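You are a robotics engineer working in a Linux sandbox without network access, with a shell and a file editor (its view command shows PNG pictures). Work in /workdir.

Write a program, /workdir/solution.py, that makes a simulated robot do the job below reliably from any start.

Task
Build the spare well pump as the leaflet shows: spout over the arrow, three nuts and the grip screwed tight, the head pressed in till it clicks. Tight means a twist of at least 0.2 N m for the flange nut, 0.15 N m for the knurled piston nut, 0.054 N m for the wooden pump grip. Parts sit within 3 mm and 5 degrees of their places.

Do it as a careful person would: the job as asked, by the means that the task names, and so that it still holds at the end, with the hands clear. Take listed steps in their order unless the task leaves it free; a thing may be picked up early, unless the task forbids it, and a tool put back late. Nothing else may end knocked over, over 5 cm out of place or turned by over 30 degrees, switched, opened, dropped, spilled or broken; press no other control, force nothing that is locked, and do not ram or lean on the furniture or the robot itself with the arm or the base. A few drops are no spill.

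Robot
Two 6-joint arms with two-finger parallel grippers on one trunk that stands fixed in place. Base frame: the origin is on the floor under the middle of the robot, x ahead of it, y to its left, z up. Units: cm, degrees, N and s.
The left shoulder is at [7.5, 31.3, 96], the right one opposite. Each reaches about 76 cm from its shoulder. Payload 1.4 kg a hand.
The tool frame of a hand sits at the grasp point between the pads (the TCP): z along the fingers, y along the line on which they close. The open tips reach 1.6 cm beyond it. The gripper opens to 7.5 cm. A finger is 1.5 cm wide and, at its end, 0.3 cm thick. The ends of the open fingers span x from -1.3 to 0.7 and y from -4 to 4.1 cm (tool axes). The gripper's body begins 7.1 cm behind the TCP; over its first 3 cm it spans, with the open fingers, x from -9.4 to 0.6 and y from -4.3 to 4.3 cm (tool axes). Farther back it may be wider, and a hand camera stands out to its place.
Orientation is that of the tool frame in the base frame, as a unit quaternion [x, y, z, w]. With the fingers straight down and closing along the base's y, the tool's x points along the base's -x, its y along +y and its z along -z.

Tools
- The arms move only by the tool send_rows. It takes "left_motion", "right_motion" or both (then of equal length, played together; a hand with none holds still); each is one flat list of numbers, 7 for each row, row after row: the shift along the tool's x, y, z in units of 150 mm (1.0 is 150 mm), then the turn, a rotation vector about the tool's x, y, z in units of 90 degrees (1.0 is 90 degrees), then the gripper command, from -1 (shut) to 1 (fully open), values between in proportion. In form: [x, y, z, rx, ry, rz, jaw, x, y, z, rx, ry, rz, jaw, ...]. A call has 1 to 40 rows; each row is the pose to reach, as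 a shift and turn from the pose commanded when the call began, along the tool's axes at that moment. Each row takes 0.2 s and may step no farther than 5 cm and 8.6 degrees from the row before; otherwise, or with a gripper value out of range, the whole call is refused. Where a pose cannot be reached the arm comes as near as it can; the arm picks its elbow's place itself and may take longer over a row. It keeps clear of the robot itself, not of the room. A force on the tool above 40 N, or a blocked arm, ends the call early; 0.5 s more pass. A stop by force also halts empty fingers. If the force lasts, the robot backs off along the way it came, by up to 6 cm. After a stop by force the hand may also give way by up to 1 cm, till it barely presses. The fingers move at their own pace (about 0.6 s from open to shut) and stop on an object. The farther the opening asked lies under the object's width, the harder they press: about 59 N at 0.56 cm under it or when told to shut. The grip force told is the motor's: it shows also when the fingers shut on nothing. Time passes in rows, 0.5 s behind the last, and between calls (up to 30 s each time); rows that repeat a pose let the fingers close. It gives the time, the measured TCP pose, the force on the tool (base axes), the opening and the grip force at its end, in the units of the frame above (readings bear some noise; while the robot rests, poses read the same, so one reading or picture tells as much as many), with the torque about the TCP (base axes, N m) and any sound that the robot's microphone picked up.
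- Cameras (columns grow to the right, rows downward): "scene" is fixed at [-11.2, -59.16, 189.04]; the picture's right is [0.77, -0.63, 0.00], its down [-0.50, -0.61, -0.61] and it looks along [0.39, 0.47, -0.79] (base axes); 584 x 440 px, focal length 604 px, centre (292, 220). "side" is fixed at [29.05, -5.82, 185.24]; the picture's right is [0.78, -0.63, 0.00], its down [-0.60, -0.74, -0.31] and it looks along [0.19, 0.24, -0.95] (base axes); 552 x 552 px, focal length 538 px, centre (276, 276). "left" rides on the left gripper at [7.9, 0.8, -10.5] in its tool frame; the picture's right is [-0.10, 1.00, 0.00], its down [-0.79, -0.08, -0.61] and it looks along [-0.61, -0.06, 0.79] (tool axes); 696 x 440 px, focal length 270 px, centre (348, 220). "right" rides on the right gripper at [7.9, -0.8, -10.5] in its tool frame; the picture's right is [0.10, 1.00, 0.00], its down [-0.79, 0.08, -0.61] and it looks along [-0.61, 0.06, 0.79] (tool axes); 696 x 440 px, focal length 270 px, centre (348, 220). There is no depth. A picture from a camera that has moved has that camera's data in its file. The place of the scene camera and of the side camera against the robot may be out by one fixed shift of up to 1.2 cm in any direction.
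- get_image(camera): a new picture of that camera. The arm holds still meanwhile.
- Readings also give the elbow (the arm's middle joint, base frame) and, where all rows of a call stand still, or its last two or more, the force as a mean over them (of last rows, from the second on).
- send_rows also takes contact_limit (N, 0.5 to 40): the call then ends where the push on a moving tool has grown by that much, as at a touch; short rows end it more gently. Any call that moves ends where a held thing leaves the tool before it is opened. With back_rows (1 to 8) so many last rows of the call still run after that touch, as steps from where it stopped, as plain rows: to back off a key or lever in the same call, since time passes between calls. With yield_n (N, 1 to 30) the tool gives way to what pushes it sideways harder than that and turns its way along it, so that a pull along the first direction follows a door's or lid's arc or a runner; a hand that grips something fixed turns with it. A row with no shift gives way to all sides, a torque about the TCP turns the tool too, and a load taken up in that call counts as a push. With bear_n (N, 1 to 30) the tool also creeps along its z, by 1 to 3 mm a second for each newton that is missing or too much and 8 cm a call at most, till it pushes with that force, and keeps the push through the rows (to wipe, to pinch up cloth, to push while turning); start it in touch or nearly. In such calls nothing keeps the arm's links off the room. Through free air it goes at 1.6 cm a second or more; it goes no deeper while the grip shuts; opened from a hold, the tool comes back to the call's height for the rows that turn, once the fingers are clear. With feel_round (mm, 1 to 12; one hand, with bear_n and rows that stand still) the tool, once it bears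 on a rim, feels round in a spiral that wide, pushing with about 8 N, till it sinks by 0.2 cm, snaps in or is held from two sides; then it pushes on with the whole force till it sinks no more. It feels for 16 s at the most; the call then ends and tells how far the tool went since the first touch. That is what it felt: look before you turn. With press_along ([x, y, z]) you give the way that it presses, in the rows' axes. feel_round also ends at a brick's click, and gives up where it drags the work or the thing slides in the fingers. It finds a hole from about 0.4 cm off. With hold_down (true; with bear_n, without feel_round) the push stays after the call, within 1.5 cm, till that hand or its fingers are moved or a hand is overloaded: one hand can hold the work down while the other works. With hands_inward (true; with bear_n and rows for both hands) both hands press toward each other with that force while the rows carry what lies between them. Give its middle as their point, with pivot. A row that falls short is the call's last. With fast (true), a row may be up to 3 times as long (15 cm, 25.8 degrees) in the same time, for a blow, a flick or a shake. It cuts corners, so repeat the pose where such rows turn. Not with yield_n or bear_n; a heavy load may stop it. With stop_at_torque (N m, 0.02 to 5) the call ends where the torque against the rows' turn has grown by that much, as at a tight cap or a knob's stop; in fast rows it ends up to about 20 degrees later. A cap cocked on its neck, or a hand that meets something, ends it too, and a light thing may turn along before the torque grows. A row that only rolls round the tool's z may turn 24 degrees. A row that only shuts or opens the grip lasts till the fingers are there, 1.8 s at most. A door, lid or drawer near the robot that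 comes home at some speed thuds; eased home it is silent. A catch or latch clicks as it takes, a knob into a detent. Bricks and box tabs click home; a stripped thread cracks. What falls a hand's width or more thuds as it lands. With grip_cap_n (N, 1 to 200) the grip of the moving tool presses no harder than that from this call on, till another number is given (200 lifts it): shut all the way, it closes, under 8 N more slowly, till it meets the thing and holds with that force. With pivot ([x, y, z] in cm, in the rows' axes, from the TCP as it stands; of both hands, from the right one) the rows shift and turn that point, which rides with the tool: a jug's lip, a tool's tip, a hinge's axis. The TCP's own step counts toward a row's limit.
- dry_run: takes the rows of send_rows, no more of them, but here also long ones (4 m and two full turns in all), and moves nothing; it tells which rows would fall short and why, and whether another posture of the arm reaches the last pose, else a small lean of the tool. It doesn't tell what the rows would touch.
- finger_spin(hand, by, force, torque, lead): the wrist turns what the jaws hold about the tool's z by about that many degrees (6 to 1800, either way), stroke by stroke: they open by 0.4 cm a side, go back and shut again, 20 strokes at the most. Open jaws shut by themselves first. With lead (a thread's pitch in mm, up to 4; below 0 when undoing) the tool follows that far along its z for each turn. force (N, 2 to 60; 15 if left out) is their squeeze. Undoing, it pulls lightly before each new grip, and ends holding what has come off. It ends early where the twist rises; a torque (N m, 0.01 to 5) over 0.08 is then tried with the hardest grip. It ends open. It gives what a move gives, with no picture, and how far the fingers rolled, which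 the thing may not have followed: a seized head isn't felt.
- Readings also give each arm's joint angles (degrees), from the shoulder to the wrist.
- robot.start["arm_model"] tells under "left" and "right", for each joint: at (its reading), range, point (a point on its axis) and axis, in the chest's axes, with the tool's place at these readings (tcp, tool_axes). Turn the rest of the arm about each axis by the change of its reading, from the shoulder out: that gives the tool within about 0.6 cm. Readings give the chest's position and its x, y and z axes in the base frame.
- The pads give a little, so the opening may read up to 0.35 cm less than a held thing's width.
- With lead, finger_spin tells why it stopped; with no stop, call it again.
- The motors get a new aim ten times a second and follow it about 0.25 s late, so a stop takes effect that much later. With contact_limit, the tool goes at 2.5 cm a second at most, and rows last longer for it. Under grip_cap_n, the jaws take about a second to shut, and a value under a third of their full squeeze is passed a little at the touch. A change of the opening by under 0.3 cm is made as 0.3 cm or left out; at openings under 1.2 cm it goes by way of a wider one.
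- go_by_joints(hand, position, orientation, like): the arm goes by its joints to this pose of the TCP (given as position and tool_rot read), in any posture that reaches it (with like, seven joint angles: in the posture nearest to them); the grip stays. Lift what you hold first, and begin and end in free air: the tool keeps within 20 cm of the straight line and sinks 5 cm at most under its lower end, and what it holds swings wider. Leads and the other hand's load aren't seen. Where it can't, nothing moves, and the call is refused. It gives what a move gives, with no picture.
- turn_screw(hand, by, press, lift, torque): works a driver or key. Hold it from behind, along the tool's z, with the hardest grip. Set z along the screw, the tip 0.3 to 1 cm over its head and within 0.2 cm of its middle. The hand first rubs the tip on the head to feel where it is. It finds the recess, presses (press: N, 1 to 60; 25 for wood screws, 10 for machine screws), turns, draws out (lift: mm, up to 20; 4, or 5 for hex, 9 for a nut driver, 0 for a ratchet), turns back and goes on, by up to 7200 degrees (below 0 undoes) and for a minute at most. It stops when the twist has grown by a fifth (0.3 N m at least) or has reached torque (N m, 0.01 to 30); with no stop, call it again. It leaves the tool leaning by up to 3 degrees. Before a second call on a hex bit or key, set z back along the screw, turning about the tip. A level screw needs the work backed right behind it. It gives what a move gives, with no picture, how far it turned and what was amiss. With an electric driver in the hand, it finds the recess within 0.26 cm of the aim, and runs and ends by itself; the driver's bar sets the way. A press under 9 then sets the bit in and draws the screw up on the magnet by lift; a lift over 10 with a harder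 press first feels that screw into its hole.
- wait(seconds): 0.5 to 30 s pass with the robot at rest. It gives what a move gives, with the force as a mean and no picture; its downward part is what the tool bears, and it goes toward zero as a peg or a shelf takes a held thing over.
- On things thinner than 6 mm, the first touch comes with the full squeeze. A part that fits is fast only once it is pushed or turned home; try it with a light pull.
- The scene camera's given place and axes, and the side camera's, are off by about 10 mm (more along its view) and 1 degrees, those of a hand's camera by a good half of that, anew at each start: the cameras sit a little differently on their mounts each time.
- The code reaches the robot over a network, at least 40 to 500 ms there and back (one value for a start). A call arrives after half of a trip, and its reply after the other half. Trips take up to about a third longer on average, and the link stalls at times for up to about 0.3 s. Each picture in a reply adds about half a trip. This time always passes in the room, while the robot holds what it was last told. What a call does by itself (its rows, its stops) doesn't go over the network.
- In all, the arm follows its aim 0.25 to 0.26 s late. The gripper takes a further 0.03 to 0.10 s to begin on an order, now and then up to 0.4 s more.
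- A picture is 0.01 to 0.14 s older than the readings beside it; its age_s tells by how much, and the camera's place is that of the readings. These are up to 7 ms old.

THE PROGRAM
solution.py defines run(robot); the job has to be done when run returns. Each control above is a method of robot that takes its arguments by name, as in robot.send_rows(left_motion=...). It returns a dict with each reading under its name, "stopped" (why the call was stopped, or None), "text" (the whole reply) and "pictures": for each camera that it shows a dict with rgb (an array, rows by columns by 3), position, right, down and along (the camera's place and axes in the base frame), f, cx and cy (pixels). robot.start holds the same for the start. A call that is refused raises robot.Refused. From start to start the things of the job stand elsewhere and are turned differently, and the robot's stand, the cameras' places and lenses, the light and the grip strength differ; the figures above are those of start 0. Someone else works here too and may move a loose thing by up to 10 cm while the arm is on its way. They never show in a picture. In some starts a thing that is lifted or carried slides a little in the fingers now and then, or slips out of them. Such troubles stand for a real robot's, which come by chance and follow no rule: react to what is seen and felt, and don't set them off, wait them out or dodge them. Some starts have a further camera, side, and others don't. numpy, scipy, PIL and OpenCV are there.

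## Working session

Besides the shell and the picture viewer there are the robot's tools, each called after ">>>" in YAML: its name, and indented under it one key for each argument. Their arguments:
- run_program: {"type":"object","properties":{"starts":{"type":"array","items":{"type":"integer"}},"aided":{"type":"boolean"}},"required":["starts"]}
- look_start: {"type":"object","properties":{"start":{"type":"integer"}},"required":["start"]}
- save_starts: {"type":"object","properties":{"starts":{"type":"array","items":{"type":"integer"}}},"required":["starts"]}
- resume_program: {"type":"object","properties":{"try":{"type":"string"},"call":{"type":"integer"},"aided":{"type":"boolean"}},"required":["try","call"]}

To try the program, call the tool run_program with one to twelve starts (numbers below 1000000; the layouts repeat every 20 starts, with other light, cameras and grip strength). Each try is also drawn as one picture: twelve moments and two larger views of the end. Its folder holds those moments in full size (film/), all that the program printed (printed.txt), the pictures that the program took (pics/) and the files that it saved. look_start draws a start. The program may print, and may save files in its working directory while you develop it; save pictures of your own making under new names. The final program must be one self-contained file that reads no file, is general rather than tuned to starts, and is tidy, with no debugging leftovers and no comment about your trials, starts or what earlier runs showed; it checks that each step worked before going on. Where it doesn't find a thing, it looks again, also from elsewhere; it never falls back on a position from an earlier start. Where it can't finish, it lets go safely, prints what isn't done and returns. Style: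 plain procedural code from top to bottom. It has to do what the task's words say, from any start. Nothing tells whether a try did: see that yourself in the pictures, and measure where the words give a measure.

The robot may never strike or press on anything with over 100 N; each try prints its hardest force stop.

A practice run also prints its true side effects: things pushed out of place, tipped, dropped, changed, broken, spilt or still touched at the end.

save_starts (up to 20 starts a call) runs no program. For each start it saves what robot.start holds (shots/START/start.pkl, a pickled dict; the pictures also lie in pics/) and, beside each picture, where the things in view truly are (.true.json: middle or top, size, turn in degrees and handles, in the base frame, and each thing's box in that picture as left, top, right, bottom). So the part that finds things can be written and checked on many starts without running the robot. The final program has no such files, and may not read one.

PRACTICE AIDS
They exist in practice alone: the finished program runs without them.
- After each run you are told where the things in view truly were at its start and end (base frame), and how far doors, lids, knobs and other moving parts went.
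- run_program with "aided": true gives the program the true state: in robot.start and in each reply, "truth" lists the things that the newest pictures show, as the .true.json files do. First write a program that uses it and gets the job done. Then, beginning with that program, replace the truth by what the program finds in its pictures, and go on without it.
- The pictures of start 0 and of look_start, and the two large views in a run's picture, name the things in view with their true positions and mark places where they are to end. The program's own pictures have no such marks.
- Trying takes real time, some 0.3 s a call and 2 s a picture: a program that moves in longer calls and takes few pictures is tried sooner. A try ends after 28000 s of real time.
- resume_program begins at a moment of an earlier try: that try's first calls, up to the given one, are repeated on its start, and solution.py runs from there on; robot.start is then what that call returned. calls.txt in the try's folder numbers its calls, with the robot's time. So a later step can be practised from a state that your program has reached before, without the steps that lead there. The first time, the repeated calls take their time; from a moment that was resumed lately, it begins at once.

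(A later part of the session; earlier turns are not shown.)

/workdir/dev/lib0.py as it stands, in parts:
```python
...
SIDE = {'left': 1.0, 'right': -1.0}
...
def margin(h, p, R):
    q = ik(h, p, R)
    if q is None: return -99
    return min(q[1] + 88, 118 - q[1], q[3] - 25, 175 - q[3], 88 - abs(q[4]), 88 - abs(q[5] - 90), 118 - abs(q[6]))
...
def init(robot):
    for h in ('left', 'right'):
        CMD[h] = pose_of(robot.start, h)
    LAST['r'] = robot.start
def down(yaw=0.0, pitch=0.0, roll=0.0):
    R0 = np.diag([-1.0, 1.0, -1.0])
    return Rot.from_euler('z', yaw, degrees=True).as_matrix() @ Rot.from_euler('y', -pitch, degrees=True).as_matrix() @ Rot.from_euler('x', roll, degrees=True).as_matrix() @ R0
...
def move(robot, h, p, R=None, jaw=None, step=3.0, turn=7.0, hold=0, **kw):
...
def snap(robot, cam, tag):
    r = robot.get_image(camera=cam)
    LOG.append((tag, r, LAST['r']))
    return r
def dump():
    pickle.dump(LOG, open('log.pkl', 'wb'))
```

```bash
cd /workdir
cat > dev/e5.py <<'EOF'
def at(robot, h, p, yaw, pitch=0, roll=0, jaw=1.0):
    R = down(yaw, pitch, roll)
    if margin(h, p, R) < 0:
        print('skip', p); return
    move(robot, h, p, R, step=4.5, turn=8.5, hold=3, jaw=jaw)
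    snap(robot, h, 'v')
def run(robot):
    init(robot)
    T = {t['name']: t for t in robot.start['truth']}
    bx = T['pump head']['centre'][0] - 4
    by = T['pump head']['centre'][1] + 34
    for h in ('right', 'left'):
        move(robot, h, [25, 38 * SIDE[h], 100], down())
    for h in ('left', 'right'):
        s = SIDE[h]
        y = by + 14 * s
        for jaw in (1, 0.3, -0.4, -1):
            at(robot, h, [bx - 12, y, 93], -20 * s, -15, jaw=jaw)
        at(robot, h, [bx - 14, y, 99], -80 * s, 0)
        at(robot, h, [bx - 14, y, 99], -105 * s, 30)
        at(robot, h, [bx - 10, y, 95], -80 * s, 55)
        at(robot, h, [bx - 10, y, 95], -20 * s, 55)
        at(robot, h, [bx - 10, y, 95], 35 * s, 45)
        at(robot, h, [bx - 18, y - 8 * s, 99], 50 * s, 0)
        at(robot, h, [bx - 18, y, 102], 0, -20)
        at(robot, h, [bx - 18, y + 15 * s, 102], 0, -20)
        at(robot, h, [bx, y + 10 * s, 97], 0, 25)
        move(robot, h, [25, 38 * SIDE[h], 100], down())
    dump()
EOF
cat dev/lib0.py dev/e5.py > solution.py
```

```text
(no output)
```

>>> run_program:
  starts: [1,7,12]
  aided: true

```text
start 1: the program ran to its end; ended at 55 s after 40 calls; force stops 0; side effects: none; picture: runs/007_start1/film.png
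truly, at the start (base frame, cm): pump foot middle [53.6, 2.0, 76.4], turned -90.0 degrees; rubber gasket middle [37.0, 31.0, 74.1], turned -90.0 degrees; brass poppet middle [46.6, 19.7, 74.8], turned -60.0 degrees; pump barrel middle [50.4, 31.0, 79.4], turned -90.0 degrees; pump piston middle [43.6, -35.5, 81.4], turned 82.0 degrees; leather seal middle [61.3, -24.3, 73.9], turned -168.0 degrees; flange nut middle [43.6, 12.4, 74.0], turned -70.0 degrees; flange nut middle [36.2, 2.9, 74.0], turned 74.0 degrees; knurled piston nut middle [41.3, -11.0, 74.5], turned 5.0 degrees; pump head middle [51.0, -32.0, 74.6], turned -90.0 degrees; wooden pump grip middle [38.0, -30.0, 75.1], turned -90.0 degrees; pump board middle [47.0, 2.0, 73.2], turned -90.0 degrees
truly, at the end (base frame, cm): pump foot middle [53.6, 2.0, 76.4], turned -90.0 degrees; rubber gasket middle [37.0, 31.0, 74.1], turned -90.0 degrees; brass poppet middle [46.6, 19.7, 74.8], turned -60.0 degrees; pump barrel middle [50.4, 31.0, 79.4], turned -90.0 degrees; pump piston middle [43.6, -35.5, 81.4], turned 82.0 degrees; leather seal middle [61.3, -24.3, 73.9], turned -168.0 degrees; flange nut middle [43.6, 12.4, 74.0], turned -70.0 degrees; flange nut middle [36.2, 2.9, 74.0], turned 74.0 degrees; knurled piston nut middle [41.3, -11.0, 74.5], turned 5.0 degrees; pump head middle [51.0, -32.0, 74.6], turned -90.0 degrees; wooden pump grip middle [38.0, -30.0, 75.1], turned -90.0 degrees
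0.22] F [0.5, 0.1, -0.2] T [0.0, -0.02, 0.0] gap 2.3 t 9.9 []
left cmd [35. 16. 93.] err [ 0.06  0.13 -0.01] rot [-0.02 -0.17 -0.22] F [0.2, -0.5, 1.0] T [0.0, -0.06, -0.02] gap 0.0 t 11.6 []
left cmd [33. 16. 99.] err [ 0.09 -0.08 -0.03] rot [0.16 0.01 0.14] F [0.7, 0.0, -1.0] T [0.02, -0.05, 0.03] gap 7.46 t 14.6 []
left cmd [33. 16. 99.] err [0.07 0.   0.06] rot [ 0.2  -0.34  0.02] F [-1.1, -0.5, 0.7] T [0.0, -0.02, -0.01] gap 7.46 t 17.0 []
left cmd [37. 16. 95.] err [ 0.11  0.15 -0.03] rot [ 0.53 -0.05 -0.17] F [1.1, 0.6, 0.5] T [0.04, 0.0, -0.01] gap 7.46 t 19.3 []
left cmd [37. 16. 95.] err [-0.04  0.   -0.03] rot [ 0.17 -0.35 -0.14] F [1.5, -0.8, -0.3] T [-0.01, -0.01, -0.01] gap 7.46 t 22.3 []
left cmd [37. 16. 95.] err [-0.06 -0.04  0.  ] rot [-0.04 -0.13 -0.14] F [-1.1, 1.7, -0.9] T [0.0, 0.0, 0.01] gap 7.46 t 25.1 []
left cmd [29.  8. 99.] err [ 0.06 -0.12  0.27] rot [ 0.1   0.05 -0.2 ] F [-2.3, 1.2, -0.1] T [0.0, -0.04, -0.04] gap 7.46 t 27.6 []
skip [29.0, 16.0, 102]
skip [29.0, 31.0, 102]
left cmd [47. 26. 97.] err [0.13 0.16 0.02] rot [0.31 0.18 0.19] F [-1.6, 0.3, -0.5] T [-0.01, -0.01, 0.03] gap 7.46 t 30.4 []
left cmd [ 25.  38. 100.] err [-0.09 -0.11 -0.01] rot [-0.23  0.    0.23] F [-0.7, -0.9, -1.0] T [0.0, -0.02, -0.03] gap 7.46 t 33.0 []
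skip [35.0, -12.0, 93]
skip [35.0, -12.0, 93]
skip [35.0, -12.0, 93]
skip [35.0, -12.0, 93]
right cmd [ 33. -12.  99.] err [-0.06  0.17 -0.07] rot [ 0.24 -0.1  -0.23] F [-1.8, -2.1, -0.4] T [0.03, -0.02, 0.0] gap 7.5 t 36.2 []
right cmd [ 33. -12.  99.] err [ 0.   -0.08 -0.12] rot [-0.18 -0.04 -0.21] F [1.8, -0.5, 0.3] T [0.02, -0.01, -0.01] gap 7.5 t 38.5 []
right cmd [ 37. -12.  95.] err [-0.06 -0.1  -0.17] rot [-0.25 -0.21 -0.09] F [0.8, -0.1, 0.3] T [-0.07, 0.02, 0.03] gap 7.5 t 40.9 []
right cmd [ 37. -12.  95.] err [ 0.01 -0.06  0.  ] rot [-0.17 -0.35  0.14] F [-0.5, -0.1, 0.1] T [-0.05, -0.01, 0.03] gap 7.5 t 43.9 []
right cmd [ 37. -12.  95.] err [-0.04 -0.01 -0.01] rot [-0.09 -0.2   0.11] F [0.1, -0.6, -0.3] T [-0.03, -0.01, -0.01] gap 7.5 t 46.7 []
right cmd [29. -4. 99.] err [ 0.02 -0.33 -0.11] rot [-0.31  0.15  0.1 ] F [-1.7, -0.5, -1.0] T [0.01, -0.01, 0.01] gap 7.5 t 49.2 []
skip [29.0, -12.0, 102]
skip [29.0, -27.0, 102]
right cmd [ 47. -22.  97.] err [-0.14 -0.21  0.1 ] rot [-0.15  0.15 -0.39] F [-2.6, -0.9, 0.1] T [-0.01, 0.03, 0.01] gap 7.5 t 52.0 []
right cmd [ 25. -38. 100.] err [-0.09 -0.13 -0.01] rot [-0.23 -0.23 -0.34] F [2.1, -0.2, 1.6] T [0.01, -0.02, 0.0] gap 7.5 t 54.8 []

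start 7: the program ran to its end; ended at 49 s after 34 calls; force stops 0; side effects: none; picture: runs/007_start7/film.png
truly, at the start (base frame, cm): pump foot middle [58.6, 17.0, 76.4], turned -90.0 degrees; rubber gasket middle [42.0, 46.0, 74.1], turned -90.0 degrees; brass poppet middle [42.0, 5.8, 74.8], turned -38.0 degrees; pump barrel middle [55.4, 46.0, 79.4], turned -90.0 degrees; pump piston middle [55.2, 0.5, 81.4], turned 87.0 degrees; leather seal middle [49.8, -26.2, 73.4], turned 11.0 degrees; flange nut middle [46.8, 22.1, 74.0], turned 30.0 degrees; flange nut middle [45.2, 12.3, 74.0], turned -179.0 degrees; knurled piston nut middle [54.0, 33.9, 74.5], turned -145.0 degrees; pump head middle [56.0, -17.0, 74.6], turned -90.0 degrees; wooden pump grip middle [43.0, -15.0, 75.1], turned -90.0 degrees; pump board middle [52.0, 17.0, 73.2], turned -90.0 degrees
truly, at the end (base frame, cm): pump foot middle [58.6, 17.0, 76.4], turned -90.0 degrees; rubber gasket middle [42.0, 46.0, 74.1], turned -90.0 degrees; brass poppet middle [42.0, 5.8, 74.8], turned -38.0 degrees; pump barrel middle [55.4, 46.0, 79.4], turned -90.0 degrees; pump piston middle [55.2, 0.5, 81.4], turned 87.0 degrees; leather seal middle [49.8, -26.2, 73.4], turned 11.0 degrees; flange nut middle [46.8, 22.1, 74.0], turned 30.0 degrees; flange nut middle [45.2, 12.3, 74.0], turned -179.0 degrees; knurled piston nut middle [54.0, 33.9, 74.5], turned -145.0 degrees; pump head middle [56.0, -17.0, 74.6], turned -90.0 degrees; wooden pump grip middle [43.0, -15.0, 75.1], turned -90.0 degrees; pump board middle [52.0, 17.0, 73.2], turned -90.0 degrees
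0.02, 0.01] gap 7.5 t 3.4 []
left cmd [40. 31. 93.] err [-0.08 -0.05 -0.04] rot [-0.05 -0.06  0.26] F [-2.5, 0.3, -1.2] T [0.0, 0.03, -0.02] gap 7.5 t 5.5 []
left cmd [40. 31. 93.] err [-0.13  0.02 -0.09] rot [-0.08 -0.06  0.04] F [0.4, 0.8, 0.0] T [0.02, -0.02, -0.02] gap 4.9 t 7.3 []
left cmd [40. 31. 93.] err [-0.13  0.02 -0.09] rot [-0.08 -0.06  0.04] F [0.6, -0.1, -0.5] T [0.03, -0.02, -0.01] gap 2.3 t 9.1 []
left cmd [40. 31. 93.] err [-0.12  0.02 -0.09] rot [-0.08 -0.06  0.04] F [-0.4, -0.2, -0.7] T [0.05, 0.01, 0.01] gap 0.0 t 10.9 []
left cmd [38. 31. 99.] err [ 0.01  0.01 -0.01] rot [0.15 0.18 0.14] F [0.4, -1.5, 0.6] T [-0.01, 0.02, 0.02] gap 7.47 t 13.9 []
skip [38.0, 31.0, 99]
left cmd [42. 31. 95.] err [-0.04  0.09  0.01] rot [ 0.25 -0.14 -0.13] F [-1.2, -0.7, -1.0] T [0.0, 0.0, -0.02] gap 7.47 t 16.8 []
left cmd [42. 31. 95.] err [-0.04  0.09  0.01] rot [-0.39  0.01 -0.2 ] F [0.8, -0.3, 0.2] T [-0.01, 0.04, -0.01] gap 7.47 t 19.8 []
left cmd [42. 31. 95.] err [-0.04  0.06  0.02] rot [ 0.17 -0.22  0.07] F [-0.8, 0.8, -1.2] T [-0.02, -0.01, -0.01] gap 7.47 t 22.6 []
left cmd [34. 23. 99.] err [0.02 0.06 0.05] rot [ 0.41 -0.06 -0.1 ] F [-1.2, 0.1, -1.5] T [0.02, -0.01, -0.01] gap 7.47 t 25.2 []
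skip [34.0, 31.0, 102]
skip [34.0, 46.0, 102]
left cmd [52. 41. 97.] err [0.   0.13 0.01] rot [-0.02  0.04  0.11] F [0.0, 0.8, -0.1] T [0.05, 0.0, 0.01] gap 7.47 t 28.0 []
left cmd [ 25.  38. 100.] err [ 0.12 -0.03 -0.05] rot [-0.34 -0.11  0.34] F [0.7, 0.6, 0.3] T [-0.01, -0.04, 0.0] gap 7.47 t 30.9 []
skip [40.0, 3.0, 93]
skip [40.0, 3.0, 93]
skip [40.0, 3.0, 93]
skip [40.0, 3.0, 93]
skip [38.0, 3.0, 99]
right cmd [38.  3. 99.] err [ 0.03 -0.07  0.11] rot [-0.04 -0.32 -0.03] F [-3.3, -1.1, -2.3] T [-0.02, -0.02, -0.05] gap 7.5 t 34.7 []
right cmd [42.  3. 95.] err [-0.04 -0.03 -0.05] rot [-0.21 -0.11  0.05] F [0.8, 0.6, 0.2] T [-0.01, -0.01, 0.01] gap 7.5 t 37.1 []
right cmd [42.  3. 95.] err [-0.05 -0.03  0.12] rot [0.02 0.05 0.41] F [-0.9, -1.5, -0.2] T [0.02, 0.0, -0.01] gap 7.5 t 40.1 []
right cmd [42.  3. 95.] err [0.16 0.34 0.06] rot [ 0.95 -0.31  0.01] F [-1.8, -3.8, -1.6] T [0.07, -0.07, 0.01] gap 7.5 t 42.9 []
skip [34.0, 11.0, 99]
skip [34.0, 3.0, 102]
skip [34.0, -12.0, 102]
right cmd [52. -7. 97.] err [ 0.09 -0.02  0.06] rot [ 0.3  -0.18 -0.29] F [-3.4, -1.1, -1.3] T [-0.03, -0.04, 0.03] gap 7.5 t 45.3 []
right cmd [ 25. -38. 100.] err [-0.07 -0.01  0.05] rot [ 0.11 -0.11 -0.11] F [-1.3, 0.8, -0.8] T [-0.03, -0.04, -0.03] gap 7.5 t 49.0 []

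start 12: the program ran to its end; ended at 53 s after 40 calls; force stops 0; side effects: none; picture: runs/007_start12/film.png
truly, at the start (base frame, cm): pump foot middle [55.3, -6.1, 76.4], turned -91.0 degrees; rubber gasket middle [37.0, 31.0, 74.1], turned -90.0 degrees; brass poppet middle [37.7, -9.1, 74.8], turned -106.0 degrees; pump barrel middle [50.4, 31.0, 79.4], turned -90.0 degrees; pump piston middle [58.1, -34.4, 81.4], turned -78.0 degrees; leather seal middle [30.5, -13.3, 73.7], turned -149.0 degrees; flange nut middle [42.6, 4.0, 74.0], turned 20.0 degrees; flange nut middle [43.3, 10.7, 74.0], turned 120.0 degrees; knurled piston nut middle [33.2, -29.7, 74.5], turned 74.0 degrees; pump head middle [51.0, -32.0, 74.6], turned -90.0 degrees; wooden pump grip middle [38.0, -30.0, 75.1], turned -90.0 degrees; pump board middle [47.0, 2.0, 73.2], turned -90.0 degrees
truly, at the end (base frame, cm): pump foot middle [55.3, -6.1, 76.4], turned -91.0 degrees; rubber gasket middle [37.0, 31.0, 74.1], turned -90.0 degrees; brass poppet middle [37.7, -9.1, 74.8], turned -106.0 degrees; pump barrel middle [50.4, 31.0, 79.4], turned -90.0 degrees; pump piston middle [58.1, -34.4, 81.4], turned -78.0 degrees; leather seal middle [30.5, -13.3, 73.7], turned -149.0 degrees; flange nut middle [42.6, 4.0, 74.0], turned 20.0 degrees; flange nut middle [43.3, 10.7, 74.0], turned 120.0 degrees; knurled piston nut middle [33.2, -29.7, 74.5], turned 74.0 degrees; pump head middle [51.0, -32.0, 74.6], turned -90.0 degrees; wooden pump grip middle [38.0, -30.0, 75.1], turned -90.0 degrees
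2, -0.2] T [-0.03, 0.04, -0.01] gap 2.31 t 8.6 []
left cmd [35. 16. 93.] err [-0.11  0.09  0.1 ] rot [ 0.11 -0.19 -0.12] F [-1.2, 1.6, 0.1] T [-0.02, -0.06, 0.01] gap 0.0 t 10.3 []
left cmd [33. 16. 99.] err [-0.05  0.09 -0.06] rot [0.15 0.18 0.39] F [1.8, -0.5, 1.6] T [0.01, 0.02, 0.01] gap 7.44 t 13.4 []
left cmd [33. 16. 99.] err [ 0.09  0.02 -0.08] rot [ 0.16 -0.15  0.4 ] F [1.1, -0.6, 0.4] T [0.01, -0.01, 0.03] gap 7.44 t 15.8 []
left cmd [37. 16. 95.] err [ 0.04  0.05 -0.1 ] rot [0.34 0.05 0.05] F [0.9, -0.3, -0.1] T [-0.03, -0.02, -0.03] gap 7.44 t 18.1 []
left cmd [37. 16. 95.] err [-0.09  0.01 -0.05] rot [ 0.13  0.02 -0.46] F [0.3, -0.1, -0.8] T [0.04, 0.01, -0.01] gap 7.44 t 21.0 []
left cmd [37. 16. 95.] err [-0.12 -0.05  0.03] rot [-0.18  0.09 -0.29] F [-0.7, 1.4, -0.5] T [-0.03, 0.03, -0.02] gap 7.44 t 23.7 []
left cmd [29.  8. 99.] err [ 0.03  0.04 -0.02] rot [ 0.2  -0.16  0.05] F [-1.2, 1.2, -0.6] T [0.01, -0.04, 0.0] gap 7.44 t 26.3 []
skip [29.0, 16.0, 102]
skip [29.0, 31.0, 102]
left cmd [47. 26. 97.] err [-0.04  0.1   0.09] rot [ 0.11 -0.07  0.02] F [-1.7, 0.2, -0.4] T [-0.02, -0.01, 0.01] gap 7.44 t 29.0 []
left cmd [ 25.  38. 100.] err [-0.02  0.06 -0.01] rot [-0.34  0.    0.23] F [2.5, 0.4, 0.8] T [-0.03, -0.03, 0.03] gap 7.44 t 31.5 []
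skip [35.0, -12.0, 93]
skip [35.0, -12.0, 93]
skip [35.0, -12.0, 93]
skip [35.0, -12.0, 93]
right cmd [ 33. -12.  99.] err [-0.05  0.08  0.06] rot [ 0.07 -0.09 -0.14] F [-0.9, -1.4, -0.8] T [-0.01, -0.02, 0.01] gap 7.5 t 34.7 []
right cmd [ 33. -12.  99.] err [-0.01  0.04 -0.01] rot [-0.18  0.1  -0.08] F [0.8, 0.0, 0.1] T [0.0, -0.03, -0.01] gap 7.5 t 37.1 []
right cmd [ 37. -12.  95.] err [-0.01 -0.03 -0.06] rot [-0.26  0.11 -0.01] F [0.6, 1.6, -0.2] T [-0.02, -0.01, 0.02] gap 7.5 t 39.4 []
right cmd [ 37. -12.  95.] err [-0.04  0.03 -0.01] rot [ 0.01 -0.47  0.35] F [-0.3, -1.2, -0.1] T [0.03, 0.03, -0.02] gap 7.5 t 42.3 []
right cmd [ 37. -12.  95.] err [-0.11 -0.04 -0.05] rot [-0.33  0.1  -0.04] F [-0.7, -2.4, -0.5] T [0.01, 0.04, -0.03] gap 7.5 t 45.0 []
right cmd [29. -4. 99.] err [ 0.07  0.16 -0.04] rot [-0.1   0.05  0.31] F [-0.5, 0.3, -0.2] T [-0.01, -0.04, 0.01] gap 7.5 t 47.6 []
skip [29.0, -12.0, 102]
skip [29.0, -27.0, 102]
right cmd [ 47. -22.  97.] err [-0.03  0.08 -0.08] rot [-0.29 -0.07 -0.3 ] F [1.0, -0.7, 0.5] T [-0.01, 0.0, -0.01] gap 7.5 t 50.3 []
right cmd [ 25. -38. 100.] err [ 0.05  0.16 -0.05] rot [ 0.    0.11 -0.46] F [-0.4, 0.5, -1.4] T [-0.02, -0.02, -0.04] gap 7.5 t 53.0 []
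```

```bash
cd /workdir; ls runs; grep -E "skip|reach|stopp" runs/00[789]*/printed.txt | cut -c1-250
```

```text
002_start1
003_start1
004_start1
005_start1
006_start1
007_start1
007_start12
007_start7
runs/007_start1/printed.txt:skip [29.0, 16.0, 102]
runs/007_start1/printed.txt:skip [29.0, 31.0, 102]
runs/007_start1/printed.txt:skip [35.0, -12.0, 93]
runs/007_start1/printed.txt:skip [35.0, -12.0, 93]
runs/007_start1/printed.txt:skip [35.0, -12.0, 93]
runs/007_start1/printed.txt:skip [35.0, -12.0, 93]
runs/007_start1/printed.txt:skip [29.0, -12.0, 102]
runs/007_start1/printed.txt:skip [29.0, -27.0, 102]
runs/007_start12/printed.txt:skip [29.0, 16.0, 102]
runs/007_start12/printed.txt:skip [29.0, 31.0, 102]
runs/007_start12/printed.txt:skip [35.0, -12.0, 93]
runs/007_start12/printed.txt:skip [35.0, -12.0, 93]
runs/007_start12/printed.txt:skip [35.0, -12.0, 93]
runs/007_start12/printed.txt:skip [35.0, -12.0, 93]
runs/007_start12/printed.txt:skip [29.0, -12.0, 102]
runs/007_start12/printed.txt:skip [29.0, -27.0, 102]
runs/007_start7/printed.txt:skip [38.0, 31.0, 99]
runs/007_start7/printed.txt:skip [34.0, 31.0, 102]
runs/007_start7/printed.txt:skip [34.0, 46.0, 102]
runs/007_start7/printed.txt:skip [40.0, 3.0, 93]
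runs/007_start7/printed.txt:skip [40.0, 3.0, 93]
runs/007_start7/printed.txt:skip [40.0, 3.0, 93]
runs/007_start7/printed.txt:skip [40.0, 3.0, 93]
runs/007_start7/printed.txt:skip [38.0, 3.0, 99]
runs/007_start7/printed.txt:skip [34.0, 11.0, 99]
runs/007_start7/printed.txt:skip [34.0, 3.0, 102]
runs/007_start7/printed.txt:skip [34.0, -12.0, 102]
```

```bash
cd /workdir; ls; ls dev runs; cat dev/lib0.py
```

```text
dev
pics
runs
shots
solution.py
start0
v
dev:
armerr.py
armerr2.py
dims.pkl
dims.py
e1.py
e2.py
e3.py
e4.py
e5.py
fitdims.py
geo.py
kin.py
lib0.py
sfm.py

runs:
002_start1
003_start1
004_start1
005_start1
006_start1
007_start1
007_start12
007_start7
import numpy as np, cv2, pickle, os, time
from scipy.spatial.transform import Rotation as Rot
np.set_printoptions(precision=2, suppress=True, linewidth=160)
CMD = {}
JAW = {'left': 1.0, 'right': 1.0}
LAST = {}
LOG = []
SIDE = {'left': 1.0, 'right': -1.0}
def ik(h, p, R):
    W = np.asarray(p, float) + R @ np.array([-4.4, 0, -16.63]) - np.array([6, 30 * SIDE[h], 96])
    phi = np.arctan2(W[1], W[0])
    A = Rot.from_euler('z', -phi).as_matrix() @ R
    z = A[:, 2]
    th = np.arctan2(z[0], z[2]) % (2 * np.pi)
    de = np.arcsin(np.clip(z[1], -1, 1))
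    B = (Rot.from_euler('y', th - np.pi).as_matrix() @ Rot.from_euler('x', de).as_matrix()).T @ A
    rho = np.arctan2(-B[1, 0], -B[0, 0])
    r = np.hypot(W[0], W[1]) - 2 - 7.4 * np.sin(th)
    hh = W[2] - 7.4 * np.cos(th)
    c = (r * r + hh * hh - 26.4 ** 2 - 25.224 ** 2) / (2 * 26.4 * 25.224)
    if abs(c) > 1: return None
    e = np.arccos(c)
    q2 = np.arctan2(r, hh) - np.arctan2(25.224 * np.sin(e), 26.4 + 25.224 * np.cos(e))
    q4 = e + np.radians(13.76)
    s = SIDE[h]
    return np.degrees([-s * phi, q2, 0, q4, th - q2 - q4, np.pi / 2 + s * de, s * rho])
def margin(h, p, R):
    q = ik(h, p, R)
    if q is None: return -99
    return min(q[1] + 88, 118 - q[1], q[3] - 25, 175 - q[3], 88 - abs(q[4]), 88 - abs(q[5] - 90), 118 - abs(q[6]))
def pose_of(r, h):
    return np.array(r[h + '_position'], float), Rot.from_quat(r[h + '_tool_rot']).as_matrix()
def init(robot):
    for h in ('left', 'right'):
        CMD[h] = pose_of(robot.start, h)
    LAST['r'] = robot.start
def down(yaw=0.0, pitch=0.0, roll=0.0):
    R0 = np.diag([-1.0, 1.0, -1.0])
    return Rot.from_euler('z', yaw, degrees=True).as_matrix() @ Rot.from_euler('y', -pitch, degrees=True).as_matrix() @ Rot.from_euler('x', roll, degrees=True).as_matrix() @ R0
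def rows_to(h, p, R, jaw, step=3.0, turn=7.0, hold=0):
    p0, R0 = CMD[h]
    d = R0.T @ (np.asarray(p, float) - p0)
    w = Rot.from_matrix(R0.T @ R).as_rotvec(degrees=True)
    n = int(max(1, np.ceil(np.linalg.norm(d) / step), np.ceil(np.linalg.norm(w) / turn)))
    rows = []
    for i in list(range(1, n + 1)) + [n] * hold:
        rows += list(d * i / n / 15) + list(w * i / n / 90) + [jaw]
        mg = margin(h, p0 + R0 @ d * i / n, R0 @ Rot.from_rotvec(w * i / n, degrees=True).as_matrix())
        if mg < 0: print('   margin', i, n, mg)
    return [float(v) for v in rows]
def extra(r):
    return [l for l in r['text'].split('\n') if not l.startswith(('t:', 'left_', 'right_', 'chest', 'left joints allow', 'right joints allow'))]
def move(robot, h, p, R=None, jaw=None, step=3.0, turn=7.0, hold=0, **kw):
    if R is None: R = CMD[h][1]
    if jaw is not None: JAW[h] = jaw
    r = robot.send_rows(**{h + '_motion': rows_to(h, p, R, JAW[h], step, turn, hold)}, **kw)
    CMD[h] = (np.asarray(p, float), R)
    LAST['r'] = r
    pm, Rm = pose_of(r, h)
    print(h, 'cmd', np.asarray(p, float), 'err', pm - p, 'rot', Rot.from_matrix(Rm @ R.T).as_rotvec(degrees=True), 'F', r[h + '_force'], 'T', r[h + '_wrist_torque'], 'gap', r[h + '_finger_gap'], 't', r['t'], extra(r))
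    if 'commanded pose is now the measured' in r['text']:
        CMD[h] = (pm, Rm)
    return r
def snap(robot, cam, tag):
    r = robot.get_image(camera=cam)
    LOG.append((tag, r, LAST['r']))
    return r
def dump():
    pickle.dump(LOG, open('log.pkl', 'wb'))
```

```bash
cd /workdir; cat dev/geo.py; cat dev/dims.py
```

```text
import numpy as np, cv2
from scipy.spatial.transform import Rotation as Rot
from scipy.spatial import ConvexHull
def unit(v):
    v = np.asarray(v, float)
    return v / np.maximum(np.linalg.norm(v, axis=-1, keepdims=True), 1e-12)
def pose(p=(0, 0, 0), R=np.eye(3)):
    T = np.eye(4); T[:3, :3] = R; T[:3, 3] = p
    return T
def spin(axis, degrees):
    return Rot.from_rotvec(np.asarray(axis, float) * degrees, degrees=True).as_matrix()
def apply(T, points):
    return np.asarray(points, float) @ T[:3, :3].T + T[:3, 3]
def circle(r, z, x=0.0, y=0.0, n=36):
    a = np.arange(n) * 2 * np.pi / n
    return np.c_[x + r * np.cos(a), y + r * np.sin(a), np.full(n, float(z))]
def outline(points, z):
    return np.c_[np.array(points, float), np.full(len(points), float(z))]
def loft(low, high, kind, frame=np.eye(4), rims=(True, True)):
    low, high = apply(frame, low), apply(frame, high)
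    nxt = np.roll(np.arange(len(low)), -1)
    side = unit(np.cross(low[nxt] + high[nxt] - low - high, high + high[nxt] - low - low[nxt]))
    up = np.tile(frame[:3, 2], (len(low), 1))
    normals = np.vstack([side, -up[:1], up[:1]])
    offsets = (normals @ np.vstack([low, high]).T).max(1)
    crease = (side * side[nxt]).sum(1) < 0.9
    edges = [(low[nxt], high[nxt], side, side[nxt], crease)]
    edges += [(r, r[nxt], side, n, np.ones(len(low), bool)) for r, n, use in ((low, -up, rims[0]), (high, up, rims[1])) if use]
    return dict(planes=np.c_[normals, offsets], points=np.vstack([low, high]), kind=kind, edges=[np.concatenate(c) for c in zip(*edges)])
def tube(r, z0, z1, kind, x=0.0, y=0.0, top=None, **more):
    return loft(circle(r, z0, x, y), circle(r if top is None else top, z1, x, y), kind, **more)
def slab(points, z0, z1, kind, **more):
    return loft(outline(points, z0), outline(points, z1), kind, **more)
def mark(line, facing=1.0):
    up = np.tile([0, 0, facing], (len(line), 1))
    return dict(planes=None, kind=-1, edges=[line, np.roll(line, -1, 0), up, up, np.ones(len(line), bool)])
def model(pieces, spacing):
    cols = [[] for _ in range(6)]
    for piece in pieces:
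        a, b, n1, n2, sharp = piece['edges']
        count = np.ceil(np.linalg.norm(b - a, axis=1) / spacing - 0.013).astype(int).clip(1)
        i = np.repeat(np.arange(len(a)), count)
        t = (np.arange(len(i)) - np.repeat(np.cumsum(count) - count, count) + 0.5) / count[i]
        for col, v in zip(cols, (a[i] + (b - a)[i] * t[:, None], unit(b - a)[i], n1[i], n2[i], sharp[i], np.full(len(i), piece['kind']))):
            col.append(v)
    m = dict(zip(('at', 'along', 'n1', 'n2', 'sharp', 'kind'), map(np.concatenate, cols)))
    m['solids'] = [p for p in pieces if p['planes'] is not None]
    return m
def hidden(eye, points, bodies, slack=0.03):
    out = np.zeros(len(points), bool)
    for m, T in bodies:
        back = np.linalg.inv(T)
        e, d = apply(back, eye), apply(back, points) - apply(back, eye)
        ray = unit(d)
        for s in m['solids']:
            mid = s['points'].mean(0) - e
            reach = np.linalg.norm(s['points'] - e - mid, axis=1).max()
            near = np.nonzero(~out & (mid @ mid - (ray @ mid) ** 2 < reach ** 2))[0]
            if len(near):
                room = s['planes'][:, 3] - slack - s['planes'][:, :3] @ e
                slope = d[near] @ s['planes'][:, :3].T
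                t = room / np.where(np.abs(slope) < 1e-9, 1e-9, slope)
                enter = np.where(slope < 0, t, 0).max(1)
                leave = np.where(slope >= 0, t, 1).min(1)
                out[near] = enter < np.minimum(leave, 1)
    return out
def project(view, points):
    c = (np.asarray(points, float) - view['T'][:3, 3]) @ view['T'][:3, :3]
    return c[..., :2] / np.maximum(c[..., 2:], 0.5) * view['f'] + view['centre'], c[..., 2]
def contour(view, m, T, bodies):
    eye = view['T'][:3, 3]
    look = apply(np.linalg.inv(T), eye) - m['at']
    f1, f2 = (look * m['n1']).sum(1) > 0, (look * m['n2']).sum(1) > 0
    idx = np.nonzero((f1 != f2) | (f1 & m['sharp']))[0]
    X = apply(T, m['at'][idx])
    uv, depth = project(view, X)
    ok = (depth > 2) & (uv > 3).all(1) & (uv < 2 * view['centre'] - 3).all(1)
    ok[ok] = ~hidden(eye, X[ok], bodies)
    if 'mask' in view:
        ok[ok] = ~view['mask'][uv[ok, 1].astype(int), uv[ok, 0].astype(int)]
    idx, X, uv, depth = idx[ok], X[ok], uv[ok], depth[ok]
    t = project(view, X + 0.01 * m['along'][idx] @ T[:3, :3].T)[0] - uv
    normal = unit(np.c_[-t[:, 1], t[:, 0]])
    outward = project(view, X + 0.01 * (m['n1'] + m['n2'])[idx] @ T[:3, :3].T)[0] - uv
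    normal *= np.where((normal * outward).sum(1) < 0, -1, 1)[:, None]
    return dict(idx=idx, X=X, uv=uv, depth=depth, normal=normal, rim=(f1 != f2)[idx], kind=m['kind'][idx])
def profiles(image, c, reach):
    s = np.arange(-reach, reach + 1.0)
    side = np.c_[-c['normal'][:, 1], c['normal'][:, 0]]
    total = 0
    for k in (-1.2, 0, 1.2):
        at = (c['uv'] + k * side)[:, None] + s[:, None] * c['normal'][:, None]
        at = at.astype(np.float32)
        total = total + cv2.remap(image, at[..., 0], at[..., 1], cv2.INTER_LINEAR, borderMode=cv2.BORDER_REPLICATE)
    return total / 3
def edge_shift(view, c, sigma):
    reach = int(2.2 * sigma + 3)
    p = profiles(view['tone'], c, reach)
    g = np.linalg.norm(p[:, 2:] - p[:, :-2], axis=2)
    s = np.arange(1 - reach, reach)
    peak = (g[:, 1:-1] >= g[:, 2:]) & (g[:, 1:-1] > g[:, :-2])
    k = (np.sqrt(g[:, 1:-1]) * peak * np.exp(-0.5 * (s[1:-1] / (1.5 * sigma)) ** 2)).argmax(1) + 1
    i = np.arange(len(k))
    a, b, d = g[i, k - 1], g[i, k], g[i, k + 1]
    fine = (0.5 * (a - d) / np.minimum(a - 2 * b + d, -1e-6)).clip(-0.5, 0.5)
    return s[k] + fine, (b / 0.08).clip(0, 1) ** 2 * peak[i, k - 1]
def pixel_gradient(view, c):
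    n, R = c['normal'], view['T'][:3, :3]
    g = np.c_[n, -(n * (c['uv'] - view['centre'])).sum(1) / view['f']] * (view['f'] / c['depth'])[:, None]
    return g @ R.T
from geo import *
WOOD,DARK,BLUE,BRASS,LEATHER,HANDLE,STEEL=range(7)
D0=dict(pl=10.,pw=6.,ph=1.4,fh=3.4,fw=3.0,fe=1.4,fs=6.5,fr=0.4,ft=6.4,fhole=1.0,ax0=3.8,ax1=5.6,aw=1.0,ir=0.8,iz=2.3,il=7.8,
 gw=3.0,ge=1.4,gh=1.8,gs=0.52,ga=1.3,fa=1.3,
 br=2.6,bi=2.3,bt=0.6,bs=0.5,bh=12.5,sz=8.8,sr=0.9,sx=7.4,sl=5.5,
 p0=0.95,pz1=1.5,pz2=1.9,p1=1.55,p2=0.7,pz3=3.3,
 n0=0.9,nz=0.5,n1=1.33,nh=1.6,ni=0.42,
 k0=1.2,kz=1.2,k1=1.24,kh=2.6,ki=0.42,
 s0=2.15,sh=1.4,si=1.85,
 d0=2.05,dh=1.2,rr=0.4,rh=16.5,
 h0=2.15,hz1=1.0,hz2=1.6,h1=2.9,h2=1.0,hh=2.8,hi=0.45,
 tr=1.1,tl=4.5,tz=2.8,so=0.7)
def diamond(w,e,s,ang):
    a=np.linspace(-ang,ang,11)
    end=np.c_[-e*np.sin(a),s+e*np.cos(a)]
    return np.vstack([[w,0],end,[-w,0],-end])
def models(D):
    g=type('G',(),D)
    M={}
    M['board']=model([slab([(15.9,-41.9),(15.9,41.9),(-15.9,41.9),(-15.9,-41.9)],-1.2,0,WOOD,rims=(False,True))],1.0)
    ALONGX=pose(R=spin([0,1,0],90))
    M['foot']=model([slab([(g.pw,-g.pl),(g.pw,g.pl),(-g.pw,g.pl),(-g.pw,-g.pl)],0,g.ph,DARK),slab(diamond(g.fw,g.fe,g.fs,g.fa),g.ph,g.fh,DARK),
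        tube(g.fr,g.fh,g.ft-0.1,STEEL,y=g.fs),tube(g.fr,g.fh,g.ft-0.1,STEEL,y=-g.fs),mark(circle(g.fhole,g.fh)),mark(outline([(g.ax0,g.aw),(g.ax0,-g.aw),(g.ax1,0)],g.ph)),
        tube(g.ir,-g.il,-2.5,DARK,x=-g.iz,frame=ALONGX,rims=(True,False))],0.3)
    M['gasket']=model([slab(diamond(g.gw,g.ge,g.fs,g.ga),0,0.3,DARK),mark(circle(g.gh,0.3)),mark(circle(g.gs,0.3,y=g.fs,n=16)),mark(circle(g.gs,0.3,y=-g.fs,n=16))],0.3)
    M['barrel']=model([slab(diamond(g.gw,g.ge,g.fs,g.ga),0,g.bt,BLUE),tube(g.br,g.bt,g.bh,BLUE),mark(circle(g.bi,g.bh)),mark(circle(g.bs,g.bt,y=g.fs,n=16)),mark(circle(g.bs,g.bt,y=-g.fs,n=16)),
        tube(g.sr,2.3,6.2,BLUE,x=-g.sz,frame=ALONGX,rims=(False,False)),tube(g.sr,g.sl,8.6,BLUE,x=g.sx,rims=(True,False))],0.3)
    M['poppet']=model([tube(g.p0,0,g.pz1,BRASS,rims=(True,False)),tube(g.p1,g.pz1,g.pz2,BRASS),tube(g.p2,g.pz2,g.pz3,BRASS)],0.2)
    M['nut']=model([tube(g.n0,0,g.nz,DARK,rims=(True,False)),tube(g.n1,g.nz,g.nh,DARK),mark(circle(g.ni,g.nh,n=16))],0.2)
    M['knurl']=model([tube(g.k0,0,g.kz,BRASS,rims=(True,False)),tube(g.k1,g.kz,g.kh,BRASS),mark(circle(g.ki,g.kh,n=16))],0.2)
    M['seal']=model([tube(g.s0,0,g.sh,LEATHER),mark(circle(g.si,g.sh))],0.2)
    M['piston']=model([tube(g.d0,0,g.dh,BRASS),tube(g.rr,g.dh,g.rh,STEEL)],0.3)
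    M['head']=model([tube(g.h0,0,g.hz1,BLUE,rims=(True,False)),tube(g.h1,g.hz1,g.hz2,BLUE),tube(g.h2,g.hz2,g.hh,BRASS),mark(circle(g.hi,g.hh,n=16))],0.2)
    M['grip']=model([tube(g.so,0,g.tz-1,STEEL,rims=(True,False)),tube(g.tr,-g.tl,g.tl,HANDLE,y=-g.tz,frame=pose(R=spin([1,0,0],-90)))],0.2)
    return M
def draw(v,objs,M,k=2):
    im=cv2.resize(v['rgb'][:,:,::-1],None,fx=k,fy=k,interpolation=cv2.INTER_CUBIC)
    bodies=[(M[n],T) for n,T in objs]
    for n,T in objs:
        c=contour(v,M[n],T,bodies)
        for u in c['uv']: cv2.circle(im,tuple(((u+0.5)*k-0.5).round().astype(int)),0 if k<3 else 1,(0,255,0),-1)
    return im[::-1,::-1].copy()
```

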